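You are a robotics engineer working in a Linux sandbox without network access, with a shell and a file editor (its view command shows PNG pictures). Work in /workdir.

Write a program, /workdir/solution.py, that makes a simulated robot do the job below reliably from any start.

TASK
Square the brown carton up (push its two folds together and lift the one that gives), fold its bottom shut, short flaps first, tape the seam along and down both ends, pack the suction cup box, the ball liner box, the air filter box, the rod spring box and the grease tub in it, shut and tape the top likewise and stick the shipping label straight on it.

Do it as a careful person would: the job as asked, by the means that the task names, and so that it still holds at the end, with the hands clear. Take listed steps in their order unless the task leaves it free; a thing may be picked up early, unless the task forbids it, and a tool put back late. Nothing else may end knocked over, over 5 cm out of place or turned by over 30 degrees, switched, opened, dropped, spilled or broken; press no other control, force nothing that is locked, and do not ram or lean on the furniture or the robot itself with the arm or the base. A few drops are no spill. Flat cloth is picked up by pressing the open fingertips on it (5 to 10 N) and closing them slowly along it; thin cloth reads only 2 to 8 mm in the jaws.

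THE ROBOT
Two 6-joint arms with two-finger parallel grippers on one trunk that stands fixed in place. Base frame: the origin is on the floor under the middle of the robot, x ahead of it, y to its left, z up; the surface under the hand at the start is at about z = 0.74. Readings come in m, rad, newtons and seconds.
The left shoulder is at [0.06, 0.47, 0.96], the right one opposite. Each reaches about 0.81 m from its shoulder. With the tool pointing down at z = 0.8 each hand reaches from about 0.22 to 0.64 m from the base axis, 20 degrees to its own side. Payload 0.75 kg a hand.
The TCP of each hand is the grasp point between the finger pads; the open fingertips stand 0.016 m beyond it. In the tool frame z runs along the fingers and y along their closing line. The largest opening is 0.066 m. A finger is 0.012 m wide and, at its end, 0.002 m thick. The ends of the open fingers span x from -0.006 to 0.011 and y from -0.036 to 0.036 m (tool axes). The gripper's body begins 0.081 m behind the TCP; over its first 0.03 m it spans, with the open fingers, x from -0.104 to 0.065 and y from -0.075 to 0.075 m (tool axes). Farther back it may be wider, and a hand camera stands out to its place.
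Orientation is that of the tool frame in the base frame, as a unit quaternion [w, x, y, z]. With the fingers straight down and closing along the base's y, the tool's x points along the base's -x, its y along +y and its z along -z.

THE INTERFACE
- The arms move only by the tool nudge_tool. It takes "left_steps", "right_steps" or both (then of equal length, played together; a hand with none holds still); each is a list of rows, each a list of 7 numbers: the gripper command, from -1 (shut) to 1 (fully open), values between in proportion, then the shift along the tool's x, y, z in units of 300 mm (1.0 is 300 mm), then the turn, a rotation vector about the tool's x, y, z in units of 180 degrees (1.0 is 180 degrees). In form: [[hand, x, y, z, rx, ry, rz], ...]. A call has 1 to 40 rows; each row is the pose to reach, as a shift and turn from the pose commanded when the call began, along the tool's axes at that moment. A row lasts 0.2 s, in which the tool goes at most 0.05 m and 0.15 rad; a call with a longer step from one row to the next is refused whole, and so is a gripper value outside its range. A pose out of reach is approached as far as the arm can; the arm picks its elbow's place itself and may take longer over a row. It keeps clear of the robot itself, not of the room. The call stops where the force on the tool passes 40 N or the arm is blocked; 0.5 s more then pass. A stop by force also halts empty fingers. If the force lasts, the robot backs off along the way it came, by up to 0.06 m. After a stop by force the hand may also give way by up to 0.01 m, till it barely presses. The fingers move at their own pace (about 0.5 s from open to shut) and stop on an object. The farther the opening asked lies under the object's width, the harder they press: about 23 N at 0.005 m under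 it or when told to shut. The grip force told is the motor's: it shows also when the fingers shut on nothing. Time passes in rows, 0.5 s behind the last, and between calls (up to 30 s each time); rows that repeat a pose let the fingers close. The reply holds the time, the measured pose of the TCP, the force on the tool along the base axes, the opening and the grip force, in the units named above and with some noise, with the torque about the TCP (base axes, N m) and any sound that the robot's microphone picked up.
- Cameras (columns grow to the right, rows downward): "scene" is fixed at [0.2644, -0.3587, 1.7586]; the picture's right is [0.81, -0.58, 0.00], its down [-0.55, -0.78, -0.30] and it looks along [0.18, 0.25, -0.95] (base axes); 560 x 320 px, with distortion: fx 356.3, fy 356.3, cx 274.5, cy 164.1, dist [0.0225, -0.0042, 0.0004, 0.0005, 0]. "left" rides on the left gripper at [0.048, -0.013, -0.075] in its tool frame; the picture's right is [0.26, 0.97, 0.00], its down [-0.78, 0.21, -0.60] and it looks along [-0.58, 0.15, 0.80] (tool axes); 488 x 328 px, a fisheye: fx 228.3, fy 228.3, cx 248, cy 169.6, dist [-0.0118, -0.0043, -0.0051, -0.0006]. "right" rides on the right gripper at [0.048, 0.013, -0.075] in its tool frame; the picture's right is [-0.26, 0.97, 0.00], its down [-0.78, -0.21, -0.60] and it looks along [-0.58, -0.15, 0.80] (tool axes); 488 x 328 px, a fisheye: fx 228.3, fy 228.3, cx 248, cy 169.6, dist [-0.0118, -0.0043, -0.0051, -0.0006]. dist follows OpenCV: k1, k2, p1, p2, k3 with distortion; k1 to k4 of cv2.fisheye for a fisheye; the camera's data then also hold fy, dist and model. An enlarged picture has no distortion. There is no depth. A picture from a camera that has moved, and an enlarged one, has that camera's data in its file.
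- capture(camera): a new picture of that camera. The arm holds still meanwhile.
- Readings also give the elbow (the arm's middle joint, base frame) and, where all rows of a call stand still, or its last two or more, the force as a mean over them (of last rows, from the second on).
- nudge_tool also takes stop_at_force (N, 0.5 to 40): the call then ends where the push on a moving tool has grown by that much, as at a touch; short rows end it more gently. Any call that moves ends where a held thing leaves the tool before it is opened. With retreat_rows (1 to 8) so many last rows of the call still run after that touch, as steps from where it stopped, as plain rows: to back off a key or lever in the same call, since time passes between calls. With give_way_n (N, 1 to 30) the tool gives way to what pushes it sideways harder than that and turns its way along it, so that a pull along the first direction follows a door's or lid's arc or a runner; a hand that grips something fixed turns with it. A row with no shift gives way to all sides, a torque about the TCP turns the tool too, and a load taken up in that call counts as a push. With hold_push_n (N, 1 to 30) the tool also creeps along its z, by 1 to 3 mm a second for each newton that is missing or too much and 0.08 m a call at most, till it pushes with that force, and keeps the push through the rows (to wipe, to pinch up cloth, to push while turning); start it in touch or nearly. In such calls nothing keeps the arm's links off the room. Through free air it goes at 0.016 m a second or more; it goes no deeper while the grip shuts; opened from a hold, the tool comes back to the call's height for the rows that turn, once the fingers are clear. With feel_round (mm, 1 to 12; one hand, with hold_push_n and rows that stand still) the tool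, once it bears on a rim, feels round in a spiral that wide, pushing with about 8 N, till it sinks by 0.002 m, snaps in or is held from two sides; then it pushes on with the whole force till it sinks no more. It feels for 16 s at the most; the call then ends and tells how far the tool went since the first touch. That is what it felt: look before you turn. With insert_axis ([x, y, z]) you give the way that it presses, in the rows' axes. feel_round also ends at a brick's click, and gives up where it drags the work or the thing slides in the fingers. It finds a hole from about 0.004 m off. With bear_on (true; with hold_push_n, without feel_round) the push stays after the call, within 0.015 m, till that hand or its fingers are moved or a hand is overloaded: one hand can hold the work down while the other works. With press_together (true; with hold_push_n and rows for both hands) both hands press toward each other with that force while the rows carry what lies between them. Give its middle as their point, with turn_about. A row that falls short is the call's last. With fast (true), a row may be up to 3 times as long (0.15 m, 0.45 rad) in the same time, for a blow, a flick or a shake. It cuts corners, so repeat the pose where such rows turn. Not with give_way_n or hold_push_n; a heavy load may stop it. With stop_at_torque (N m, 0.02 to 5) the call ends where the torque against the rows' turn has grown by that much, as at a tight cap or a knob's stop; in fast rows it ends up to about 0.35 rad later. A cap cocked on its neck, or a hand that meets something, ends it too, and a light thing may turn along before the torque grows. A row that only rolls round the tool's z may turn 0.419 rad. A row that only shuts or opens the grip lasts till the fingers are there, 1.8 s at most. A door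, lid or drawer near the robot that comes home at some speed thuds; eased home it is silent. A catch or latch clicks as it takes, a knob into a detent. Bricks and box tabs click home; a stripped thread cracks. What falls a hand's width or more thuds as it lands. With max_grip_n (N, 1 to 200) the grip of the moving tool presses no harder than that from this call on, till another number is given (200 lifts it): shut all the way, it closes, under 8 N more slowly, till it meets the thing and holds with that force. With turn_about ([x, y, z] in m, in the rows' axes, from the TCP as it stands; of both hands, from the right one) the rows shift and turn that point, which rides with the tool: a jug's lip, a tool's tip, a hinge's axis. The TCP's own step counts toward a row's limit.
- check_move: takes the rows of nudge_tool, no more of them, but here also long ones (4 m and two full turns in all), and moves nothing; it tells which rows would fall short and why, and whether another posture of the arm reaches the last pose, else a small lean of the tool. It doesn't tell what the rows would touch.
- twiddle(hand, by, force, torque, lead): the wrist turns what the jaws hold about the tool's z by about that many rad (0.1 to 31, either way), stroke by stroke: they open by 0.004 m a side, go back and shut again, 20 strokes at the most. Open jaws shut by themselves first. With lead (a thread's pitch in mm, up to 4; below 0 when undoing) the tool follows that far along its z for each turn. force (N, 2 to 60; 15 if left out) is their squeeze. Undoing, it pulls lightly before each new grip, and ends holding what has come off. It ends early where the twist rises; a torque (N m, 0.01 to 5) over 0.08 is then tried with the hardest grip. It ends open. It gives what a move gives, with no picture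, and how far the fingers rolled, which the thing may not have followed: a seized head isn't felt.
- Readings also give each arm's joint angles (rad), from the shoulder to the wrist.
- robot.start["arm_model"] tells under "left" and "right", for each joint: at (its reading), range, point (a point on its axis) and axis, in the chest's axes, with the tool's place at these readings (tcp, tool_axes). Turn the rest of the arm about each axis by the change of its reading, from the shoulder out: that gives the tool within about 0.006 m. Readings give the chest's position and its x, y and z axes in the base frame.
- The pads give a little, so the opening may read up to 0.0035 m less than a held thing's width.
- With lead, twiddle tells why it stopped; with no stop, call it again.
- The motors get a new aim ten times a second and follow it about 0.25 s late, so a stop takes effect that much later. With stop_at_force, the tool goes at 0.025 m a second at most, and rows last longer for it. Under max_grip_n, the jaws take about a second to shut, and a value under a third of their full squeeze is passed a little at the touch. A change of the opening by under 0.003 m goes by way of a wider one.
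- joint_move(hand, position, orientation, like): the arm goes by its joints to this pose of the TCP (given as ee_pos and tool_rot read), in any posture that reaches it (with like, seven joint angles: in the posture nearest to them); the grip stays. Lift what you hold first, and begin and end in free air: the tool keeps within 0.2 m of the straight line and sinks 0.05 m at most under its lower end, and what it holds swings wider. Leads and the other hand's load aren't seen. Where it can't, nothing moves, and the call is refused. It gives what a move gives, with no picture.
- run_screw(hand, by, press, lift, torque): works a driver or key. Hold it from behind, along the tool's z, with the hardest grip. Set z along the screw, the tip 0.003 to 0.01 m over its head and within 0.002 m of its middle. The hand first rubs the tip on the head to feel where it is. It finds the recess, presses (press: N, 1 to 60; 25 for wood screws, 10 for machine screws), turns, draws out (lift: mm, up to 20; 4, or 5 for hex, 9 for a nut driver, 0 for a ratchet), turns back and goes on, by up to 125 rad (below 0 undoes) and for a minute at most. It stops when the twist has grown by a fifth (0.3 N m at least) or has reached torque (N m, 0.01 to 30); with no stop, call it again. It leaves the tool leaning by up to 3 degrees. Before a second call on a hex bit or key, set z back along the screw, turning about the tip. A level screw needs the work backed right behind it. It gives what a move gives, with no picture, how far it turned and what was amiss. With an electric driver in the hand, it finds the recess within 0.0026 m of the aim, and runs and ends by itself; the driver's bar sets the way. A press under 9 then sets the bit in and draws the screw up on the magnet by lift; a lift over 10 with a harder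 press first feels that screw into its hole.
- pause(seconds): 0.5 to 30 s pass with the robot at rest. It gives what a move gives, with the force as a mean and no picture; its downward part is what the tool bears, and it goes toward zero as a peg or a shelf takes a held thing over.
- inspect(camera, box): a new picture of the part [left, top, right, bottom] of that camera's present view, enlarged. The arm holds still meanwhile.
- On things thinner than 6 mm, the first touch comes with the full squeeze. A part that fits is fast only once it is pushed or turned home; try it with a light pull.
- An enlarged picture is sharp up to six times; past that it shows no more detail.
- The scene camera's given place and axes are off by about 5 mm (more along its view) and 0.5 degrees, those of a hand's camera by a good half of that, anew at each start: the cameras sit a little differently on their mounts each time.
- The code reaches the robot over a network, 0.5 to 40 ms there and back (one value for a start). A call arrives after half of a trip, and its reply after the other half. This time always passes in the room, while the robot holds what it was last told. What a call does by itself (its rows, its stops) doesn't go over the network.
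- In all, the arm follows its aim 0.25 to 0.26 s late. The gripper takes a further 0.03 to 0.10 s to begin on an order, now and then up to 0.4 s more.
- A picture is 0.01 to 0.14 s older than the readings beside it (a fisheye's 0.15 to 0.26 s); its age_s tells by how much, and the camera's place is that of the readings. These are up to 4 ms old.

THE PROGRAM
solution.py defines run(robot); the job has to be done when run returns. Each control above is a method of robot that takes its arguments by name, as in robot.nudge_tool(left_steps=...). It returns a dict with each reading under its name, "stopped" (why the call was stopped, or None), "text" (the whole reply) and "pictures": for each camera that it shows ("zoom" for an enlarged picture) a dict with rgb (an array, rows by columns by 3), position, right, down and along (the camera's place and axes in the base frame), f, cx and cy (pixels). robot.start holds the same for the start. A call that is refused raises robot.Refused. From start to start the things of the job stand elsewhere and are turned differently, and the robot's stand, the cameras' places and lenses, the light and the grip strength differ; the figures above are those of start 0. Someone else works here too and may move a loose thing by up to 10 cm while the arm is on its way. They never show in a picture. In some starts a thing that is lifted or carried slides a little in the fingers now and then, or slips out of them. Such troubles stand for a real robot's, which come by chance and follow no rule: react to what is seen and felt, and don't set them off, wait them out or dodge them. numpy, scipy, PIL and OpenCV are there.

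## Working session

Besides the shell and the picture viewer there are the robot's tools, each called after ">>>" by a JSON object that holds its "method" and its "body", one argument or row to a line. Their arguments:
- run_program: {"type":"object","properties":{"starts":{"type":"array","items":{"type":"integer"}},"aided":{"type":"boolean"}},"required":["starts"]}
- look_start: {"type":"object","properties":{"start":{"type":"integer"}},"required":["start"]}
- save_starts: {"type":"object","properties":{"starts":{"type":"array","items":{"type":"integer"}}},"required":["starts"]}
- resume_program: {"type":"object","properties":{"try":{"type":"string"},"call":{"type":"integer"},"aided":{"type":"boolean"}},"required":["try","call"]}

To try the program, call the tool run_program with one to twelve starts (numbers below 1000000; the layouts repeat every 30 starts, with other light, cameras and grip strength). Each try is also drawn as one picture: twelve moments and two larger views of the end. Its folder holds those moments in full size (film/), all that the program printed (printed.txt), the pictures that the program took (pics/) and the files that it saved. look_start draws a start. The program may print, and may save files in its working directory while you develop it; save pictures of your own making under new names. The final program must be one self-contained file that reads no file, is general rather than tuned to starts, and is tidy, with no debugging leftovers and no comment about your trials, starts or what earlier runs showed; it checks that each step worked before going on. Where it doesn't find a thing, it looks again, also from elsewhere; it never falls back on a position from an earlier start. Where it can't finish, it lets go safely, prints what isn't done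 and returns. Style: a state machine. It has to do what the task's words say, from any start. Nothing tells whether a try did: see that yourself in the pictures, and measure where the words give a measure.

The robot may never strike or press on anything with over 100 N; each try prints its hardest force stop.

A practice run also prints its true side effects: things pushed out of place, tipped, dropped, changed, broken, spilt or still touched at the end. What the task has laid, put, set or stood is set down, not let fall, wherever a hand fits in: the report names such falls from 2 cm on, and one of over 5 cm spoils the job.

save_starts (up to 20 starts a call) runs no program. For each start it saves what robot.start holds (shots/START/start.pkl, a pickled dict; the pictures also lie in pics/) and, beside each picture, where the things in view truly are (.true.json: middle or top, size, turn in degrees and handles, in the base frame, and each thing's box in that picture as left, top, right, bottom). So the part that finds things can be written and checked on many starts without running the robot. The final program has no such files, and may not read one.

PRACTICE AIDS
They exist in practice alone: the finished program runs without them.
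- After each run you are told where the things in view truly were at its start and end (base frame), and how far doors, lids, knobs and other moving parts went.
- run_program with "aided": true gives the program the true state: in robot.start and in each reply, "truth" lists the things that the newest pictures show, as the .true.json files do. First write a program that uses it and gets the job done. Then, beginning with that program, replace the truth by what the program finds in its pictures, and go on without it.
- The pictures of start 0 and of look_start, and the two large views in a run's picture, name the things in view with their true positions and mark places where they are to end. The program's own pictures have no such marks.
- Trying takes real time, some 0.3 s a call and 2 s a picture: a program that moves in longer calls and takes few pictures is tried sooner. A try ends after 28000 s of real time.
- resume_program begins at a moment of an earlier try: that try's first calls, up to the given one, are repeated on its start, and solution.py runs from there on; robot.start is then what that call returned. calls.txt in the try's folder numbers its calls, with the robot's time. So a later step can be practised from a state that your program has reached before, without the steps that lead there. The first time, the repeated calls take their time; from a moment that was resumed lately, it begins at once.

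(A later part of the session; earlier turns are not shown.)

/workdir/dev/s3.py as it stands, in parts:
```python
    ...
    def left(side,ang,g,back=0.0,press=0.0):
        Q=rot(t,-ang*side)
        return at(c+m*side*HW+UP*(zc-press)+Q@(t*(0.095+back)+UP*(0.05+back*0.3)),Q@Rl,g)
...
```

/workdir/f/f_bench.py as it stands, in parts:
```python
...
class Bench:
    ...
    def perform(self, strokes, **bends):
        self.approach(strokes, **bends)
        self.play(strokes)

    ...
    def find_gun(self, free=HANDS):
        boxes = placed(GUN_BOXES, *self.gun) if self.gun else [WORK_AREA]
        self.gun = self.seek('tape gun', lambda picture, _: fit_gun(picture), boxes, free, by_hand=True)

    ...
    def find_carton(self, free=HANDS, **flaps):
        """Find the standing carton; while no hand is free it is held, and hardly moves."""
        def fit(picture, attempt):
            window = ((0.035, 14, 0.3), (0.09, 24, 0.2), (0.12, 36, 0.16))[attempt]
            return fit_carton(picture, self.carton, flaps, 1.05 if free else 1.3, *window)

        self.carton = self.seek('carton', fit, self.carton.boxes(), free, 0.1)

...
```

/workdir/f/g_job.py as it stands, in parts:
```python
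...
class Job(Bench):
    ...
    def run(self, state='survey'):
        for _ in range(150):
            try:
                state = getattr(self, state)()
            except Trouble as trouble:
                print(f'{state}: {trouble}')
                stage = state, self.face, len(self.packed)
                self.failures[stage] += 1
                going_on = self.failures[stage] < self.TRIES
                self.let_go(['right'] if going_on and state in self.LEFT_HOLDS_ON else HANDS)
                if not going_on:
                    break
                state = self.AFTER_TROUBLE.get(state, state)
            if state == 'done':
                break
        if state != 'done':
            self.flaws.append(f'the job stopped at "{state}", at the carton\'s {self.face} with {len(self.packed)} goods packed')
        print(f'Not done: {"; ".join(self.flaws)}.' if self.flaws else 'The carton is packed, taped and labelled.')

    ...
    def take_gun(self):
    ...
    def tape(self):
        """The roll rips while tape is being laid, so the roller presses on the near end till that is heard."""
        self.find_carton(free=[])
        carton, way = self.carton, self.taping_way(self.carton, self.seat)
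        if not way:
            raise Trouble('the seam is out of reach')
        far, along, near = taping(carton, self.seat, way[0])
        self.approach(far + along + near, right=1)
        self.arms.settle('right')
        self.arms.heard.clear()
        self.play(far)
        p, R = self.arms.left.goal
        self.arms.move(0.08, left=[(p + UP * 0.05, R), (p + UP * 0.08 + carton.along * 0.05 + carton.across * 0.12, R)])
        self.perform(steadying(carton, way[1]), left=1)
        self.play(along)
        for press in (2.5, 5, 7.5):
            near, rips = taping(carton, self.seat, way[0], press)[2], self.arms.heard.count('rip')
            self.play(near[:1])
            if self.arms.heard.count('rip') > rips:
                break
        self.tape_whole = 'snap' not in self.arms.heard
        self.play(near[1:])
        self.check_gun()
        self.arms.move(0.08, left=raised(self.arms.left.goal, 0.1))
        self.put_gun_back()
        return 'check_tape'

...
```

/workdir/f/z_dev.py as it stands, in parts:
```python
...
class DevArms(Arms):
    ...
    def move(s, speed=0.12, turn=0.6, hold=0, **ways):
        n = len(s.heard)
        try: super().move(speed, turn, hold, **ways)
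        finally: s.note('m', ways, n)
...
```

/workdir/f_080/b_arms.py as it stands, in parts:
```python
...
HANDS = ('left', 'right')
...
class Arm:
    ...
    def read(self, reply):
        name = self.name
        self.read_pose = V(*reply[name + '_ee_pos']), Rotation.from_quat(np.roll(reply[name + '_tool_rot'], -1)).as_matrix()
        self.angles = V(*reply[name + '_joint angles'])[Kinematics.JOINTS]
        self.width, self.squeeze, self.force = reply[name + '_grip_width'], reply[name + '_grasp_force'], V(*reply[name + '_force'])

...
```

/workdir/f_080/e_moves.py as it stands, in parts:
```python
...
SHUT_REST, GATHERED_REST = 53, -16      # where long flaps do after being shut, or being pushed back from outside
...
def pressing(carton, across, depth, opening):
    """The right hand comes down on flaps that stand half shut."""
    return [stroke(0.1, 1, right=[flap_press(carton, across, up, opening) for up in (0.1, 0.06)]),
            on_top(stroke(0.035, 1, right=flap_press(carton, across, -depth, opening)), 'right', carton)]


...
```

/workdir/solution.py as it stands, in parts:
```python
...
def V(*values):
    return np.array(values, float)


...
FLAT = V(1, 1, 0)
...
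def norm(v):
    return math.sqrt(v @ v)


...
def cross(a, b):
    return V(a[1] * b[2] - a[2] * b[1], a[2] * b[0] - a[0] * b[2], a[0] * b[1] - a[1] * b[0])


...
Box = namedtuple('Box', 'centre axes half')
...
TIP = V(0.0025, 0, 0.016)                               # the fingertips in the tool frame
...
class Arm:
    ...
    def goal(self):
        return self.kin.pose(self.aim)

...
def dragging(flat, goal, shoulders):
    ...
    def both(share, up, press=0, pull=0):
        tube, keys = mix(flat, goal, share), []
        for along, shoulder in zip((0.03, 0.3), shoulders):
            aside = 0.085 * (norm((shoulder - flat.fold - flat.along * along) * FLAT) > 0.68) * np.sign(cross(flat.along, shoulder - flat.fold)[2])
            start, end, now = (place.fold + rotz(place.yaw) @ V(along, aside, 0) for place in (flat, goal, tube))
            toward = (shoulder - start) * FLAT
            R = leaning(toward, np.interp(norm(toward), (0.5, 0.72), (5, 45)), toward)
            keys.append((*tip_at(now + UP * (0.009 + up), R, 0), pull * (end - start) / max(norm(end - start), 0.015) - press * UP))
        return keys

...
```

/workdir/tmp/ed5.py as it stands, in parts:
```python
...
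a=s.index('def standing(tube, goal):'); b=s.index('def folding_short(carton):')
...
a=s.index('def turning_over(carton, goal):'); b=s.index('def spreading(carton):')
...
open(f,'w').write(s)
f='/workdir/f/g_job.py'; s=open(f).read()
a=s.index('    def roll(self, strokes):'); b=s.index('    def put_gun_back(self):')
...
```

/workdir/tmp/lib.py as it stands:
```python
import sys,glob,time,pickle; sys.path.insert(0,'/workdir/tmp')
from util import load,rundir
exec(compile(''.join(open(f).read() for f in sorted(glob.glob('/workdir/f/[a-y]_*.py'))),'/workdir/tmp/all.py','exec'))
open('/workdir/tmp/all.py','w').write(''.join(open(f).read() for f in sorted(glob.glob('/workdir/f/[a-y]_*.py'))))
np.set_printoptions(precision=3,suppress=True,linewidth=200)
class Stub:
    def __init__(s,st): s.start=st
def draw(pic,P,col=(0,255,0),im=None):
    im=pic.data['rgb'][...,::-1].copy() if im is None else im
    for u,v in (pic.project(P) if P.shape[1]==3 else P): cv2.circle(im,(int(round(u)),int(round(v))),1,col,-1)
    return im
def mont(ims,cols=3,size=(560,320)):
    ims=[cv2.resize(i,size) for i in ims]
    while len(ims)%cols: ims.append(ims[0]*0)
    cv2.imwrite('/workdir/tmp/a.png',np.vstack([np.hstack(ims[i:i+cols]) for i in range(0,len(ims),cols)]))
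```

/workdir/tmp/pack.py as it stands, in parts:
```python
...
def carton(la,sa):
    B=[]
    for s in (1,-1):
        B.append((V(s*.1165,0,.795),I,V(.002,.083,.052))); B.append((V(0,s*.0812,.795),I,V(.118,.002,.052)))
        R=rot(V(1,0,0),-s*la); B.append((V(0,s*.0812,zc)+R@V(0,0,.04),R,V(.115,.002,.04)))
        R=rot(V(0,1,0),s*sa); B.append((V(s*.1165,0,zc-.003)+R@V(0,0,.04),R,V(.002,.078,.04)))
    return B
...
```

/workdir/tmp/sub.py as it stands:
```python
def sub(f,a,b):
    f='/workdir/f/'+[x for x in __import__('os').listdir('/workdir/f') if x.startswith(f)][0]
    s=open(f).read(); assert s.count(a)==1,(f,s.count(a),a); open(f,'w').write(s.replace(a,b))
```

```bash
cd /workdir/tmp; cat > e3.py <<'EOF'
from sub import sub
sub('b_','''        if reply['stopped'] or short:
''','''        for hand in HANDS if reply['stopped'] else ():
            self[hand].told = self[hand].read_pose
        if reply['stopped'] or short:
''')
sub('g_','''    def take_gun(self):
        self.find_gun(free=['right'])
''','''    def take_gun(self):
        """A stop of one hand also ends the other's push, so the left hand first renews its hold on the flaps."""
        self.arms.move(0.03, left=self.arms.left.goal, hold=1)
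        self.find_gun(free=['right'])
''')
sub('g_','''        """The right hand ends up on the left flap; flaps that have been shut before only need pressing down."""
        shut = [side for side in ('left', 'right') if getattr(self.carton, side) >= SHUT_REST]
        self.carton = self.carton._replace(**dict.fromkeys(shut, SHUT_REST))
        self.find_carton()
        if 'right' in shut:
''','''        """The right hand ends up on the left flap; flaps that still lie half shut only need pressing down."""
        folded = [side for side in ('left', 'right') if getattr(self.carton, side) >= SHUT_REST]
        self.carton = self.carton._replace(**dict.fromkeys(folded, SHUT_REST))
        self.find_carton(**dict.fromkeys(folded, (-20, 90)))
        shut = [side for side in folded if getattr(self.carton, side) > 32]
        self.carton = self.carton._replace(**dict.fromkeys(shut, SHUT_REST))
        if len(shut) == 2:
''')
sub('g_','''        if shut:
            self.perform(pressing(self.carton, 0.032, 0.012, 0), right=1)
''','''        if 'left' in shut:
            self.perform(pressing(self.carton, 0.032, 0.012, 0), right=1)
''')
EOF
python3 e3.py; cd ..; sed -i '/^def tape_contrast/d' f/z_dev.py; cat f/[a-y]_*.py > tmp/final.py; python3 -m pyflakes tmp/final.py 2>&1 | head; awk 'length>140{print FILENAME": "FNR": "length}' f/[a-y]_*.py; grep -n " $" f/[a-y]_*.py | head; cat > tmp/unused.py <<'EOF'
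import ast,re,collections
s=open('/workdir/tmp/final.py').read(); t=ast.parse(s)
names=set()
for n in ast.walk(t):
    if isinstance(n,(ast.FunctionDef,ast.ClassDef)): names.add(n.name)
    if isinstance(n,ast.Name) and isinstance(n.ctx,ast.Store): names.add(n.id)
    if isinstance(n,ast.Attribute) and isinstance(n.ctx,ast.Store): names.add(n.attr)
    if isinstance(n,ast.alias): names.add(n.asname or n.name)
    if isinstance(n,ast.arg): names.add(n.arg)
c=collections.Counter(re.findall(r'\w+',s))
print([n for n in names if c[n]<2])
for f in ast.walk(t):
    if isinstance(f,ast.FunctionDef):
        st={n.id for n in ast.walk(f) if isinstance(n,ast.Name) and isinstance(n.ctx,ast.Store)}|{a.arg for a in f.args.args}
        ld={n.id for n in ast.walk(f) if isinstance(n,ast.Name) and isinstance(n.ctx,ast.Load)}
        if st-ld-{'_','self'}: print(f.name,st-ld-{'_','self'})
EOF
python3 tmp/unused.py; sed -n 1,142p f/a_geometry.py; sed -n 1,87p f/b_arms.py; grep -n "truth" f/z_dev.py | cut -c1-170
```

```text
python3.13: No module named pyflakes
f/e_moves.py: 62: 147
[]
take_label {'p'}
"""Square up a flat carton, fold and tape its bottom, pack it, shut and tape its top, and label it.

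Lengths are in metres and angles in degrees (joint angles in radians), all in the robot's base frame.
A pose is (position, axes). A key is a pose, then perhaps a grip opening, then perhaps a force to push with there.
"""
import itertools
import math
from collections import Counter, namedtuple
from contextlib import contextmanager

import cv2
import numpy as np
from scipy.optimize import least_squares
from scipy.spatial.transform import Rotation


class Trouble(Exception):
    """A step could not be carried out as planned."""


# ---------------------------------------------------------------- geometry

def V(*values):
    return np.array(values, float)


AHEAD, LEFT, UP = np.eye(3)
FLAT = V(1, 1, 0)
TABLE = 0.74


def norm(v):
    return math.sqrt(v @ v)


def unit(v):
    return v / norm(v)


def cosd(angle):
    return math.cos(math.radians(angle))


def sind(angle):
    return math.sin(math.radians(angle))


def cross(a, b):
    return V(a[1] * b[2] - a[2] * b[1], a[2] * b[0] - a[0] * b[2], a[0] * b[1] - a[1] * b[0])


def rmat(vector):
    return cv2.Rodrigues(np.asarray(vector, float))[0]


def rvec(R):
    return Rotation.from_matrix(R).as_rotvec()


def rot(axis, angle):
    return rmat(unit(axis) * math.radians(angle))


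def rotz(angle):
    return rot(UP, angle)


def heading(angle):
    return V(cosd(angle), sind(angle), 0)


def bearing(v):
    return math.degrees(math.atan2(v[1], v[0]))


def wrap(angle, period=360):
    return (angle + period / 2) % period - period / 2


def frame(z, x):
    """Axes with the given z, and with x as near to the given direction as it can be."""
    y = unit(cross(z, x))
    return np.column_stack([cross(y, unit(z)), y, unit(z)])


def leaning(toward, angle, x):
    """Axes of a tool that points down while its body leans toward a level direction."""
    return frame(-UP * cosd(angle) - unit(toward) * sind(angle), x)


def raised(key, height):
    return (key[0] + UP * height, *key[1:])


Box = namedtuple('Box', 'centre axes half')
CORNERS = np.array(list(itertools.product((-1., 1.), repeat=3)))


def block(x, y, z, scale=1.0):
    """A box that spans these ranges."""
    ends = np.array([x, y, z], float) * scale
    return Box(ends.mean(1), np.eye(3), np.abs(ends[:, 1] - ends[:, 0]) / 2)


def placed(boxes, p, R):
    return [Box(p + R @ b.centre, R @ b.axes, b.half) for b in boxes]


def corners(box):
    return box.centre + (CORNERS * box.half) @ box.axes.T


def skin(box, step):
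    """Points all over the faces of a box."""
    grid = np.stack(np.meshgrid(*[np.linspace(-h, h, int(2 * h / step) + 2) for h in box.half], indexing='ij'), -1)
    outer = np.ones(grid.shape[:3], bool)
    outer[1:-1, 1:-1, 1:-1] = False
    return box.centre + grid[outer] @ box.axes.T


class Solids:
    """Boxes against which many points or lines of sight are tested at once."""

    def __init__(self, boxes):
        self.centre, self.axes, self.half = (np.array(part) for part in zip(*boxes))

    def gap(self, points):
        """The least distance from the points to any box; below zero inside one."""
        middle = points.mean(0)
        spread = np.linalg.norm(points - middle, axis=1).max()
        rough = (np.abs((middle - self.centre)[:, None] @ self.axes)[:, 0] - self.half).max(1)
        near = rough <= max(rough.min(), spread + 0.05)
        out = np.abs((points - self.centre[near, None]) @ self.axes[near]) - self.half[near, None]
        return float((np.linalg.norm(np.maximum(out, 0), axis=2) + np.minimum(out.max(2), 0)).min())

    def hide(self, points, eye, margin=0.0):
        """For each point, whether a box stands between it and the eye."""
        start = (points - self.centre[:, None]) @ self.axes
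        way = (eye - points) @ self.axes + 1e-12
        reach = np.sign(way) * (self.half + margin)[:, None]
        enter, leave = ((-reach - start) / way).max(2), ((reach - start) / way).min(2)
        return ((leave > np.maximum(enter, 0)) & (enter < 1)).any(0)


# ---------------------------------------------------------------- the arms

HANDS = ('left', 'right')
OTHER = {'left': 'right', 'right': 'left'}
OPEN = 0.066
WAIST_TORQUE = 9.3
TIP = V(0.0025, 0, 0.016)                               # the fingertips in the tool frame
SAG = V(0.013, 0.003, 0.003, 0.015, 0.015, 0.03)            # rad that a joint yields to 1 N m
STICK = V(0.003, 0.010, 0.006, 0.0015, 0.0015, 0.004)   # rad that a joint loses to friction
PALM = [block(*spans, scale=0.001) for spans in (
    ((-19, 19), (-75, 75), (-81, -100)), ((19, 62), (-26, 26), (-70, -92)), ((-115, -60), (-25, 25), (-92, -140)),
    ((-60, -19), (-15, 15), (-85, -115)), ((-30, 30), (-32, 32), (-100, -230)))]
PALM_POINTS = np.vstack([skin(box, step) for box, step in zip(PALM, (0.015, 0.015, 0.018, 0.02, 0.035))])
FINGER_POINTS = np.vstack([[V(x, y, 16 - 61 * s) / 1000 for s in np.linspace(0, 1, 8)
                            for x in np.linspace(-1.5 - 19 * s, 6 + 22 * s, 3) for y in (6 * s, 2 + 22 * s)],
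                           skin(block((-20, 29), (6, 24), (-45, -81), 0.001), 0.02)])
LINK_POINTS = 0.036 * np.vstack([np.eye(3), -np.eye(3), CORNERS / math.sqrt(3)])
PLATFORM = block((-0.4, 0.19), (-0.6, 0.6), (0, 0.83))


def tip_at(point, R, opening=None, tip=TIP):
    """The key that puts the fingertips on a point."""
    return (point - R @ tip, R) if opening is None else (point - R @ tip, R, opening)


def hand_points(p, R, opening):
    finger = FINGER_POINTS + LEFT * opening / 2
    return p + np.vstack([PALM_POINTS, finger, finger * V(1, -1, 1)]) @ R.T


class Kinematics:
    """A waist, a shoulder, an elbow and a spherical wrist."""
    JOINTS = [0, 1, 3, 4, 5, 6]

    def __init__(self, model, chest):
        at, points, self.limits = (np.array(model[key])[self.JOINTS] for key in ('at', 'point', 'range'))
        mirror = model['axis'][0][2]
        self.sign = V(mirror, 1, 1, mirror, 1, mirror)
        self.shoulder = points[1] + chest
        self.upper = (rmat(UP * mirror * at[0]) @ rmat(LEFT * at[1])).T @ (points[2] - points[1]) * V(1, 0, 1)
        self.fore, self.hand = norm(points[4] - points[2]), norm(model['tcp'] - points[4])

    def chain(self, q):
        """The tool's pose, a point on each joint's axis, and the axes."""
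        q = q * self.sign
        waist = rmat(UP * q[0])
        elbow = self.shoulder + waist @ rmat(LEFT * q[1]) @ self.upper
        fore = waist @ rmat(LEFT * (q[1] + q[2]))
        wrist = elbow + self.fore * fore[:, 2]
        bent = fore @ rmat(UP * q[3]) @ rmat(LEFT * q[4])
        R = bent @ rmat(UP * q[5])
        points = np.array([self.shoulder, self.shoulder, elbow, (elbow + 2 * wrist) / 3, wrist, wrist + 0.105 * R[:, 2]])
        axes = np.array([UP, waist[:, 1], waist[:, 1], fore[:, 2], bent[:, 1], R[:, 2]]) * self.sign[:, None]
        return wrist + self.hand * R[:, 2], R, points, axes

    def pose(self, q):
        return self.chain(q)[:2]

    def postures(self, p, R):
        """The postures with the elbow up that reach a pose: one for each way that the wrist can bend."""
        w = p - self.hand * R[:, 2] - self.shoulder
        upper, offset = norm(self.upper), math.atan2(self.upper[0], self.upper[2])
        c = (w @ w - upper ** 2 - self.fore ** 2) / (2 * upper * self.fore)
        if abs(c) > 0.975:
            return []
        waist, elbow = math.atan2(w[1], w[0]), math.acos(c) + offset
        lift = math.acos(w[2] / norm(w)) - math.atan2(self.fore * math.sqrt(1 - c * c), upper + self.fore * c) - offset
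        M = (rmat(UP * waist) @ rmat(LEFT * (lift + elbow))).T @ R
        bend = math.acos(min(1, max(-1, M[2, 2])))
        found = [self.sign * V(waist, lift, elbow, math.atan2(s * M[1, 2], s * M[0, 2]), s * bend,
                               math.atan2(s * M[2, 1], -s * M[2, 0])) for s in (1, -1)]
        return [q for q in found if self.slack(q) > 0]

    def slack(self, q):
        """How far the posture is from the nearest joint limit."""
        return min((q - self.limits[:, 0]).min(), (self.limits[:, 1] - q).min()) - 0.06

    def ease(self, q):
        """How far the posture is from a limit, a straight elbow or a straight wrist, up to plenty."""
        return min(self.slack(q), q[2] - 0.42, abs(q[4]) - 0.15, 0.5)

    def nearest(self, p, R, q):
        return min(self.postures(p, R), key=lambda other: np.abs(other - q).sum(), default=None)

    def torques(self, q, push):
11:        s._r = robot; s.start = robot.start; s.Refused = robot.Refused; s.n = 0; s.last = robot.start; s.truth = {}; s.now = {}; s.said = {}
33:            if name in ('inspect', 'capture'): s.truth = {t['name']: t for t in r.get('truth') or []}
34:            s.now = {t['name']: t for t in r.get('truth') or []}
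91:            s.first = {k: robot.start[k] for k in robot.start if k not in ('pictures', 'truth', 'text')}
107:        f = super().seek(name, *a, **k); T = s.arms.robot.truth; say = ''
125:        super().find_goods(); T = s.arms.robot.truth
139:        super().measure_seat(); print('  SEAT', s.seat, s.arms.robot.truth.get('red tape gun'))
160:        print('TRUE', true_carton(job.arms.robot.truth))
```

```bash
cd /workdir/tmp; cat fake.py | cut -c1-220
```

```text
"""kinematic dry run with a perfect robot and perfect eyes: python3 tmp/fake.py START.."""
import sys,os
os.environ['OMP_NUM_THREADS']=os.environ['OPENBLAS_NUM_THREADS']='1'
from lib import *
import traceback
cv2.setNumThreads(1)
LAY=pickle.load(open('/workdir/tmp/LAY.pkl','rb'))
VERB=os.environ.get('V')
class Fake:
    class Refused(Exception): pass
    def __init__(s,n):
        s.start=pickle.load(open(f'/workdir/shots/{n}/start.pkl','rb')); s.r=dict(s.start,stopped=None,text='heard: rip'); s.a={h:Arm(h,s.start) for h in HANDS}; s.t=0; s.worst={}
    def set(s,h,p,R,like=None):
        a=s.a[h]; a.told=(p,R); q=a.kin.nearest(p,R,a.angles if like is None else like)
        if q is None: s.note('unreach',h,-0.001); return
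        q=q+SAG*a.kin.torques(q,s.job.arms[h].push); a.angles=q; p,R=a.kin.pose(q); p=p.copy(); p[2]+=max(0,0.74-(p+R@TIP)[2])
        s.r=dict(s.r); s.r[h+'_ee_pos']=p.tolist(); s.r[h+'_tool_rot']=np.roll(Rotation.from_matrix(R).as_quat(),1).tolist(); s.r[h+'_joint angles']=np.insert(q,2,0).tolist()
    def note(s,what,h,g):
        k=(s.job.state+('T' if s.job.face=='top' else ''),what,h[0]); s.worst[k]=min(s.worst.get(k,1),g)
    def watch(s,h):
        J=s.job; arm=J.arms[h]; q=s.a[h].angles; P=arm.points(q,max(arm.opening,0.05) if J.state in("pack","make_room") else None); o=OTHER[h]
        for nm,B in (('room',[b for b in J.room if b is not J.room[1]]),('arm',J.arms[o].boxes(s.a[o].angles)),('goods',list(J.goods.values())),('gun',placed(GUN_BOXES,*J.gun) if J.gun and J.state not in('take_gun','seat
            if B and (g:=Solids(B).gap(P))<0.004 and not(nm=='goods' and J.state in('pack','make_room') and g>-0.008): s.note(nm,h,g)
        if arm.load and P[:,2].min()<TABLE+0.002 and J.state=='tape' and arm.goal[0][1]>-0.35: s.note('table',h,P[:,2].min()-TABLE)
        if abs(q[4])<0.12: s.note('singular',h,abs(q[4])/100)
    def joint_move(s,hand,position,orientation,like):
        s.set(hand,np.array(position),Rotation.from_quat(np.roll(orientation,-1)).as_matrix(),np.delete(like,2)); s.t+=2; return s.r
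    def nudge_tool(s,**k):
        told={h:s.a[h].told for h in HANDS}; k.pop('max_grip_n',0); n=max(len(v) for v in k.values()); s.t+=0.2*n+0.5
        for h,rows in k.items():
            d=np.diff(np.vstack([np.zeros(7),rows]),axis=0)
            if np.linalg.norm(d[:,1:4],axis=1).max()*0.3>0.05 or np.linalg.norm(d[:,4:],axis=1).max()*np.pi>0.15: s.note("longrow",h,0); print("LONG",s.job.state,h,len(rows),(np.linalg.norm(d[:,1:4],axis=1)*300).round(),
        for i in range(n):
            for h in HANDS:
                if h+'_steps' in k:
                    r=np.array(k[h+'_steps'][i]); p0,R0=told[h]; s.set(h,p0+R0@r[1:4]*0.3,R0@rmat(r[4:]*np.pi)); s.r[h+'_grip_width']=(r[0]+1)/2*OPEN
                    if i%3==2 or i==n-1: s.watch(h)
        return s.r
    def inspect(s,**k): s.t+=0.5; return {'pictures':{'zoom':s.start['pictures']['scene']}}
class Dry(Job):
    TRIES=1
    def shown(s,*a,**k): return s.view
    def seek(s,name,fit,boxes,free=HANDS,allowed=0.03,by_hand=False):
        s.look(outline_of(boxes),0.03,free,allowed)
        if name=='flat carton': return s.tube or Tube(*s.L['flat'])
        if name=='opened carton': return s.tube
        if name=='carton': return s.carton
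        if name=='tape gun': return s.gun or s.L['gun']
        if name=='label' and s.state=='press_label': return Box(s.carton.at()+s.carton.across*0.03,rotz(s.carton.yaw),LABEL_HALF)
        if name=='label': x,y,w=s.L['label']; return Box(V(x,y,LABEL_Z),rotz(w),LABEL_HALF)
        g=[g for g in GOODS if g.name==name][0]; return s.goods.get(g) or good_box(g,*s.L['goods'][name])
    def learn(s,*a): return 0
    def view_from(s,h): return None
    def correction(s,*a): return np.zeros(3)
    def play(s,strokes): super().play([k._replace(check=None) for k in strokes])
    def check_held(s,*a): pass
    def check_gun(s): pass
    def let_go(s,hands): pass
    def square_up(s):
        try: return super().square_up()
        except Trouble as e:
            if "give" not in str(e): raise
            s.play(raising_walls(s.tube)); s.tube=opened(s.tube); return "stand_up"
    def shift(s,good,hand,grasp,goal):
        s.log.append(f'{good.tint}:{hand[0]}{grasp.lean}/{grasp.roll}'); super().shift(good,hand,grasp,goal)
    def taping_way(s,*a):
        w=super().taping_way(*a); s.log.append(f'way{w}'); return w
    def lay_label(s):
        s.log.append(f'lab{s.label_grip}'); return super().lay_label()
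    def slide_flat(s):
        if s.flat_goal!=s.tube: s.log.append(f'slide{np.round((s.flat_goal.middle-s.tube.middle)[:2]*100).astype(int)}{s.flat_goal.yaw-s.tube.yaw:.0f}')
        return super().slide_flat()
STATES=['survey','show_fingers','touch_table','make_room','slide_flat','square_up','stand_up','fold_short','fold_left','fold_right','hold_flaps','press_label','take_gun','seat_gun','tape','check_tape','bring_round','lay_
def timed(name,f):
    def g(s):
        s.state=name; t=time.time()
        try: return f(s)
        finally: s.cpu[name]=s.cpu.get(name,0)+time.time()-t
    return g
for nm in STATES:
    if hasattr(Dry,nm): setattr(Dry,nm,timed(nm,getattr(Dry,nm)))
import lib
lib.fit_good=lambda *a:None
lib.fit_seat=lambda *a:DROOPED
lib.gun_shift=lambda *a:None
lib.fit_label=lambda *a:None
lib.tape_signs=lambda *a:np.ones(7)
def dry(n,state='survey'):
    L=LAY[n]; room=[Box(*b) for b in (LAY[4] if n in (12,14) else L)['room']]; left={7:0.28}.get(n,L['left'])
    if n==7: room[:4]=[Box(*b) for b in LAY[6]['room'][:4]]
    lib.fit_room=lambda p:(L['near'],left,room)
    F=Fake(n); J=Dry(F); J.L=L; J.log=[]; J.cpu={}; F.job=J; J.state='x'
    print(f'--- {n}',end=' ',flush=True)
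    try: J.run(state)
    except Exception: traceback.print_exc()
    print('   t',round(F.t),' '.join(J.log),'| cpu',{k:round(v) for k,v in J.cpu.items() if v>3}, round(sum(J.cpu.values())))
    if F.worst: print('   ',' '.join(f"{'.'.join(k)}={v*1000:.0f}" for k,v in F.worst.items()),flush=True)
    return J
if __name__=='__main__':
    for n in sys.argv[1:]: dry(int(n))
```

```bash
cd /workdir/tmp; cat > e4.py <<'EOF'
from sub import sub
sub('g_','''        p, R = self.arms.left.goal
        self.arms.left.load = [Box(TIP''','''        R = self.arms.left.goal[1]
        self.arms.left.load = [Box(TIP''')
sub('e_','''            aside = 0.085 * (norm((shoulder - flat.fold - flat.along * along) * FLAT) > 0.68) * np.sign(cross(flat.along, shoulder - flat.fold)[2])
''','''            far_off = norm((shoulder - flat.fold - flat.along * along) * FLAT) > 0.68
            aside = 0.085 * far_off * np.sign(cross(flat.along, shoulder - flat.fold)[2])
''')
sub('b_','''SAG = V(0.013, 0.003, 0.003, 0.015, 0.015, 0.03)            # rad''','''SAG = V(0.013, 0.003, 0.003, 0.015, 0.015, 0.03)        # rad''')
sub('a_','''    """A step could not be carried out as planned."""
''','''    """A step could not be carried out as planned."""


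SETBACKS = Trouble, ValueError, LookupError, ArithmeticError, cv2.error     # also a picture or a plan that yields nothing
''')
sub('g_','''            except Trouble as trouble:
                print(f'{state}: {trouble}')''','''            except SETBACKS as trouble:
                print(f'{state}: {trouble}')''')
s=open('/workdir/f/g_job.py').read()
s=s.replace('''                except Trouble as trouble:
                    print(f'letting go''','''                except SETBACKS as trouble:
                    print(f'letting go''')
open('/workdir/f/g_job.py','w').write(s)
EOF
python3 e4.py; cd ..; cat tmp/lib.py | head -8; cat f/[a-y]_*.py > solution.py; python3 -m py_compile solution.py; wc solution.py; (cd tmp; timeout 100 python3 fake.py 5 > d5.txt 2>&1 &); cd tmp; timeout 100 python3 fake.py 22; cat d5.txt; cd ..; grep -l Traceback runs/07*/out.txt runs/08*/out.txt; python3 - <<'EOF'
import glob,re,collections
R=collections.defaultdict(list)
for d in sorted(glob.glob('runs/07[2389]_start*')+glob.glob('runs/080_start*')):
    n=int(d.split('start')[1])
    try: t=open(d+'/out.txt').read()
    except: continue
    R[n%30].append(d[5:8]+('+' if 'packed, taped' in t else '-'))
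print({k:' '.join(R[k]) for k in range(30)})
EOF
```

```text
import sys,glob,time,pickle; sys.path.insert(0,'/workdir/tmp')
from util import load,rundir
exec(compile(''.join(open(f).read() for f in sorted(glob.glob('/workdir/f/[a-y]_*.py'))),'/workdir/tmp/all.py','exec'))
open('/workdir/tmp/all.py','w').write(''.join(open(f).read() for f in sorted(glob.glob('/workdir/f/[a-y]_*.py'))))
np.set_printoptions(precision=3,suppress=True,linewidth=200)
class Stub:
    def __init__(s,st): s.start=st
def draw(pic,P,col=(0,255,0),im=None):
  2492  15343 128504 solution.py
--- 22 The carton is packed, taped and labelled.
   t 1185 teal:l0/0 red:r-44/0 slide[0 6]0 way(0, 55) way(0, 55) teal:l0/0 green:l0/0 blue:l0/0 yellow:l-15/0 way(0, 55) way(0, 55) lab(0, -1, -1) | cpu {'make_room': 11, 'pack': 8} 36
    square_up.gun.r=4 stand_up.gun.r=-6
--- 5 runs/079_start34/out.txt
{0: '072+ 080+', 1: '072+ 080+', 2: '079- 080-', 3: '079+', 4: '079- 080+', 5: '072- 078+', 6: '072- 078+', 7: '072- 078- 079- 080-', 8: '072- 078+', 9: '073+ 079+', 10: '073- 078+', 11: '072+ 080+', 12: '079+', 13: '073- 078+', 14: '079+', 15: '072- 078- 079+', 16: '072+ 080+', 17: '073- 078+', 18: '073- 078+', 19: '072+ 079+', 20: '072+', 21: '073+ 080-', 22: '073- 078- 079+', 23: '072+ 080+', 24: '', 25: '073- 078- 079- 080+', 26: '073+ 080-', 27: '073- 078+ 079+', 28: '073+', 29: '073+ 080-'}
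```

```bash
cd /workdir; sleep 3; cat tmp/d5.txt; grep -B2 -A14 Traceback runs/079_start34/out.txt | cut -c1-160 | tail -22; grep -n "^#\|  # " solution.py | cut -c1-150 | head -60
```

```text
--- 5 The carton is packed, taped and labelled.
   t 1232 teal:l0/0 yellow:r-30/0 way(0, 55) way(0, 55) teal:l0/0 green:l0/0 blue:l-30/0 red:l0/0 way(0, 55) way(0, 55) lab(0, -1, -1) | cpu {'show_fingers': 4, 'make_room': 14, 'tape': 4, 'pack': 8} 41
  502 s R (330 -460 1065) lag(-0 0 2) F(4 -0 2) w62 
== 502 pack t=787 cpu=61
Traceback (most recent call last):
  File "solution.py", line 2608, in run
    job.run(*([START or ck['state']] if ck else []))
    ~~~~~~~^^^^^^^^^^^^^^^^^^^^^^^^^^^^^^^^^^^^^^^^^
  File "solution.py", line 1885, in run
    state = getattr(self, state)()
  File "solution.py", line 2598, in g
    print(f'== {r.n} {name} t={r.last.get("clock", 0):.0f} cpu={time.process_time():.0f}'); s.save(name)
                                                                                            ~~~~~~^^^^^^
  File "solution.py", line 2554, in save
    open(f'ck_{s.arms.robot.n}.bin', 'wb').write(zlib.compress(pickle.dumps(ck)))
                                                               ~~~~~~~~~~~~^^^^
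_pickle.PicklingError: Can't pickle <class '<run_path>.Good'>: import of module '<run_path>' failed
21:SETBACKS = Trouble, ValueError, LookupError, ArithmeticError, cv2.error     # also a picture or a plan that yields nothing
24:# ---------------------------------------------------------------- geometry
148:# ---------------------------------------------------------------- the arms
154:TIP = V(0.0025, 0, 0.016)                               # the fingertips in the tool frame
155:SAG = V(0.013, 0.003, 0.003, 0.015, 0.015, 0.03)        # rad that a joint yields to 1 N m
156:STICK = V(0.003, 0.010, 0.006, 0.0015, 0.0015, 0.004)   # rad that a joint loses to friction
251:        self.offsets = np.zeros(6)      # true joint angles less the readings
252:        self.load = []                  # boxes that it carries, in the tool frame
479:# ---------------------------------------------------------------- the things of the job
485:FEEDER = block((-0.04, 0.088), (-0.062, 0.062), (TABLE - LABEL_Z, 0))     # in the label's frame
489:# size and slot are in mm; a slot is x, y and turn in the carton, and the tool's two leans there
515:# The tape gun's frame: from the middle of the roller, x from the handle to the head, z along the roller.
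603:# ---------------------------------------------------------------- pictures
605:# hue, its tolerance and the least strength, in the plane of log(red / green) and log(green / blue)
783:# ---------------------------------------------------------------- finding things
1056:# ---------------------------------------------------------------- the hands' work, as lists of strokes
1061:TUBE_SLIDE, TUBE_REST = 0.122, 84       # how far squaring slides the carton, and the angle that it springs back to
1062:SHORT_REST, SPREAD_REST = 68, -63       # where flaps come to rest after being bent right in or right out
1063:SHUT_REST, GATHERED_REST = 53, -16      # where long flaps do after being shut, or being pushed back from outside
1064:BOTTOM_UP, ON_SIDE, UPRIGHT = 0.854, 0.823, 0.81    # how high the carton is held by its ends when it rests in these ways
1469:# ---------------------------------------------------------------- the bench: what is where, and how to look and to get about
1489:    # ---- getting about
1581:    # ---- looking
1682:    # ---- learning the errors of the camera and of the joints
1743:    # ---- handling the goods
1889:# ---------------------------------------------------------------- the job, as a state machine
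1902:        self.face, self.packed = 'bottom', []       # the carton's face that is up, and the goods that are in it
1903:        self.seat, self.gun_place = None, None      # how the gun sits in the hand, and where it has to go back to
1952:    # ---- where the carton is worked on
1965:    # ---- states
```

>>> {"method": "run_program", "body": {
  "starts": [117,118,119,120,121,122,123,124,125,126,127,128],
  "aided": false
}}

```text
start 117: the program ran to its end; ended at 1111 s after 668 calls; force stops 0; side effects: none; picture: runs/081_start117/film.png
truly, at the start (base frame, m): suction cup box middle [0.348, 0.072, 0.76], turned 2.0 degrees; brown carton inside top [0.42, -0.122, 0.823], turned -74.0 degrees; ball liner box middle [0.313, 0.178, 0.755], turned -60.0 degrees; air filter box middle [0.411, 0.16, 0.76], turned -168.0 degrees; rod spring box middle [0.438, 0.074, 0.754], turned -117.0 degrees; grease tub middle [0.49, 0.184, 0.759], turned -53.0 degrees; shipping label middle [0.598, 0.128, 0.815], turned -83.0 degrees; brown carton left bottom flap middle [0.369, -0.1, 0.748], turned to 0.0 degrees (shut 90.0, open 0.0); brown carton front bottom flap middle [0.375, -0.135, 0.742], turned to 0.0 degrees (shut 90.0, open 0.0); brown carton left wall middle [0.453, -0.075, 0.748], turned to 2.0 degrees (shut 90.0, open 0.0); brown carton back bottom flap middle [0.42, -0.288, 0.751], turned to 0.0 degrees (shut 90.0, open 0.0); brown carton left top flap middle [0.536, -0.051, 0.748], turned to 0.0 degrees (shut 90.0, open 0.0); brown carton back wall middle [0.508, -0.262, 0.751], turned to 178.0 degrees (shut 90.0, open 0.0); brown carton front top flap middle [0.55, -0.083, 0.742], turned to 0.0 degrees (shut 90.0, open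 0.0); folded teal t-shirt middle [0.386, 0.36, 0.791], turned -90.0 degrees; folded teal t-shirt middle [0.387, 0.355, 0.771], turned -89.0 degrees
truly, at the end (base frame, m): brown carton middle [0.488, -0.077, 0.792], turned -33.0 degrees; shipping label middle [0.475, -0.119, 0.845], turned -123.0 degrees; folded teal t-shirt middle [0.386, 0.36, 0.791], turned -90.0 degrees; folded teal t-shirt middle [0.387, 0.355, 0.771], turned -89.0 degrees; folded teal t-shirt middle [0.385, 0.362, 0.75], turned -91.0 degrees; red tape gun middle [0.481, -0.495, 0.769], turned 21.0 degrees; brown carton back top flap middle [0.427, -0.183, 0.843], turned to 89.8 degrees (shut 90.0, open 0.0); brown carton back wall middle [0.405, -0.217, 0.792], turned to 92.4 degrees (shut 90.0, open 0.0); brown carton right top flap middle [0.51, -0.19, 0.839], turned to 90.0 degrees (shut 90.0, open 0.0); grey cloth tray middle [0.645, 0.37, 0.752], turned -90.0 degrees; brown carton left top flap middle [0.383, -0.104, 0.839], turned to 90.0 degrees (shut 90.0, open 0.0); brown carton right wall middle [0.544, -0.211, 0.792], turned to 87.6 degrees (shut 90.0, open 0.0); brown carton front top flap middle [0.466, -0.111, 0.843], turned to 90.3 degrees (shut 90.0, open 0.0)
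truly, parts that move: brown carton left bottom flap turns from 90 (shut) to 0 (open) degrees: 0 at the start, 0 to 126.7 on the way, 89.7 at the end; brown carton front bottom flap turns from 90 (shut) to 0 (open) degrees: 0 at the start, -0.8 to 90.3 on the way, 90 at the end; brown carton left wall turns from 90 (shut) to 0 (open) degrees: 2 at the start, 2 to 135 on the way, 87.6 at the end; brown carton back bottom flap turns from 90 (shut) to 0 (open) degrees: 0 at the start, 0 to 90.3 on the way, 90 at the end; brown carton left top flap turns from 90 (shut) to 0 (open) degrees: 0 at the start, 0 to 125.7 on the way, 90 at the end; brown carton back wall turns from 90 (shut) to 0 (open) degrees: 178 at the start, 45 to 178 on the way, 92.4 at the end; brown carton front top flap turns from 90 (shut) to 0 (open) degrees: 0 at the start, -114.9 to 90.3 on the way, 90.3 at the end; brown carton back top flap turns from 90 (shut) to 0 (open) degrees: 0 at the start, -131.3 to 90.3 on the way, 89.8 at the end
make_room: the rod spring box has been moved
The carton is packed, taped and labelled.

start 118: the program ran to its end; ended at 1267 s after 754 calls; force stops 0; side effects: none; picture: runs/081_start118/film.png
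truly, at the start (base frame, m): brown carton middle [0.395, -0.101, 0.742], turned -77.0 degrees; suction cup box middle [0.334, 0.075, 0.76], turned -107.0 degrees; brown carton inside top [0.351, -0.111, 0.823], turned -77.0 degrees; ball liner box middle [0.337, 0.171, 0.755], turned -95.0 degrees; air filter box middle [0.557, 0.226, 0.76], turned 4.0 degrees; rod spring box middle [0.445, 0.143, 0.754], turned -144.0 degrees; grease tub middle [0.552, 0.124, 0.759], turned 179.0 degrees; shipping label middle [0.657, 0.146, 0.815], turned -126.0 degrees; brown carton left wall middle [0.387, -0.067, 0.748], turned to 2.0 degrees (shut 90.0, open 0.0); brown carton front bottom flap middle [0.306, -0.122, 0.742], turned to 0.0 degrees (shut 90.0, open 0.0); brown carton back wall middle [0.431, -0.257, 0.751], turned to 178.0 degrees (shut 90.0, open 0.0); brown carton left bottom flap middle [0.302, -0.087, 0.748], turned to 0.0 degrees (shut 90.0, open 0.0); brown carton back bottom flap middle [0.342, -0.277, 0.751], turned to 0.0 degrees (shut 90.0, open 0.0); brown carton front top flap middle [0.484, -0.08, 0.742], turned to 0.0 degrees (shut 90.0, open 0.0); brown carton left top flap middle [0.472, -0.047, 0.748], turned to 0.0 degrees (shut 90.0, open 0.0); brown carton back top flap middle [0.52, -0.236, 0.751], turned to 0.0 degrees (shut 90.0, open 0.0)
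truly, at the end (base frame, m): brown carton middle [0.483, -0.073, 0.792], turned -34.0 degrees; shipping label middle [0.471, -0.114, 0.845], turned -125.0 degrees; folded teal t-shirt middle [0.436, 0.41, 0.791], turned -90.0 degrees; folded teal t-shirt middle [0.437, 0.405, 0.771], turned -89.0 degrees; folded teal t-shirt middle [0.435, 0.412, 0.75], turned -91.0 degrees; red tape gun middle [0.519, -0.44, 0.769], turned 16.0 degrees; brown carton back top flap middle [0.417, -0.177, 0.843], turned to 89.9 degrees (shut 90.0, open 0.0); brown carton back wall middle [0.394, -0.211, 0.792], turned to 91.8 degrees (shut 90.0, open 0.0); brown carton right top flap middle [0.501, -0.186, 0.839], turned to 90.0 degrees (shut 90.0, open 0.0); brown carton right wall middle [0.535, -0.208, 0.792], turned to 88.2 degrees (shut 90.0, open 0.0); brown carton left top flap middle [0.377, -0.098, 0.839], turned to 90.0 degrees (shut 90.0, open 0.0); brown carton front top flap middle [0.46, -0.107, 0.843], turned to 90.3 degrees (shut 90.0, open 0.0)
truly, parts that move: brown carton left wall turns from 90 (shut) to 0 (open) degrees: 2 at the start, 2 to 135 on the way, 88.2 at the end; brown carton front bottom flap turns from 90 (shut) to 0 (open) degrees: 0 at the start, -1.3 to 90.3 on the way, 90 at the end; brown carton back wall turns from 90 (shut) to 0 (open) degrees: 178 at the start, 45 to 178 on the way, 91.8 at the end; brown carton left bottom flap turns from 90 (shut) to 0 (open) degrees: 0 at the start, 0 to 126.5 on the way, 89.7 at the end; brown carton back bottom flap turns from 90 (shut) to 0 (open) degrees: 0 at the start, 0 to 90.3 on the way, 90 at the end; brown carton front top flap turns from 90 (shut) to 0 (open) degrees: 0 at the start, -115.5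 to 90.3 on the way, 90.3 at the end; brown carton left top flap turns from 90 (shut) to 0 (open) degrees: 0 at the start, 0 to 126.1 on the way, 90 at the end; brown carton back top flap turns from 90 (shut) to 0 (open) degrees: 0 at the start, -132.7 to 90.3 on the way, 89.9 at the end
pack: the rod spring box is not in the left hand
pack: the rod spring box is not in the right hand
The carton is packed, taped and labelled.

start 119: the program ran to its end; ended at 1156 s after 704 calls; force stops 0; side effects: none; picture: runs/081_start119/film.png
truly, at the start (base frame, m): brown carton middle [0.483, -0.093, 0.742], turned -91.0 degrees; suction cup box middle [0.331, 0.086, 0.76], turned -44.0 degrees; brown carton inside top [0.439, -0.092, 0.823], turned -91.0 degrees; ball liner box middle [0.325, 0.202, 0.755], turned -66.0 degrees; air filter box middle [0.504, 0.139, 0.76], turned -52.0 degrees; rod spring box middle [0.557, 0.232, 0.754], turned -171.0 degrees; grease tub middle [0.403, 0.184, 0.759], turned 91.0 degrees; shipping label middle [0.673, 0.114, 0.815], turned -65.0 degrees; brown carton front bottom flap middle [0.392, -0.091, 0.742], turned to 0.0 degrees (shut 90.0, open 0.0); brown carton left bottom flap middle [0.397, -0.056, 0.748], turned to 0.0 degrees (shut 90.0, open 0.0); brown carton back bottom flap middle [0.388, -0.251, 0.751], turned to 0.0 degrees (shut 90.0, open 0.0); brown carton left wall middle [0.484, -0.058, 0.748], turned to 2.0 degrees (shut 90.0, open 0.0); brown carton back wall middle [0.479, -0.253, 0.751], turned to 178.0 degrees (shut 90.0, open 0.0); brown carton left top flap middle [0.572, -0.06, 0.748], turned to 0.0 degrees (shut 90.0, open 0.0); brown carton front top flap middle [0.575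, -0.095, 0.742], turned to 0.0 degrees (shut 90.0, open 0.0); brown carton back top flap middle [0.571, -0.255, 0.751], turned to 0.0 degrees (shut 90.0, open 0.0)
truly, at the end (base frame, m): brown carton middle [0.487, -0.073, 0.792], turned -33.0 degrees; shipping label middle [0.477, -0.115, 0.845], turned -120.0 degrees; folded teal t-shirt middle [0.436, 0.41, 0.791], turned -90.0 degrees; red tape gun middle [0.509, -0.465, 0.769], turned 15.0 degrees; brown carton back top flap middle [0.425, -0.18, 0.843], turned to 89.9 degrees (shut 90.0, open 0.0); brown carton back wall middle [0.403, -0.214, 0.792], turned to 92.4 degrees (shut 90.0, open 0.0); brown carton right top flap middle [0.508, -0.186, 0.839], turned to 90.0 degrees (shut 90.0, open 0.0); brown carton left top flap middle [0.382, -0.101, 0.839], turned to 90.0 degrees (shut 90.0, open 0.0); brown carton right wall middle [0.543, -0.207, 0.792], turned to 87.6 degrees (shut 90.0, open 0.0); brown carton front top flap middle [0.465, -0.107, 0.843], turned to 90.3 degrees (shut 90.0, open 0.0)
truly, parts that move: brown carton front bottom flap turns from 90 (shut) to 0 (open) degrees: 0 at the start, -1.4 to 90.3 on the way, 90 at the end; brown carton left bottom flap turns from 90 (shut) to 0 (open) degrees: 0 at the start, 0 to 126.4 on the way, 89.7 at the end; brown carton back bottom flap turns from 90 (shut) to 0 (open) degrees: 0 at the start, -0.8 to 90.3 on the way, 90 at the end; brown carton left wall turns from 90 (shut) to 0 (open) degrees: 2 at the start, 2 to 135 on the way, 87.6 at the end; brown carton back wall turns from 90 (shut) to 0 (open) degrees: 178 at the start, 45 to 178 on the way, 92.4 at the end; brown carton left top flap turns from 90 (shut) to 0 (open) degrees: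 0 at the start, 0 to 125.7 on the way, 90 at the end; brown carton front top flap turns from 90 (shut) to 0 (open) degrees: 0 at the start, -114.6 to 90.3 on the way, 90.3 at the end; brown carton back top flap turns from 90 (shut) to 0 (open) degrees: 0 at the start, -131.7 to 90.3 on the way, 89.9 at the end
pack: the air filter box has been moved
The carton is packed, taped and labelled.

start 120: the program ran to its end; ended at 1240 s after 767 calls; force stops 0; side effects: none; picture: runs/081_start120/film.png
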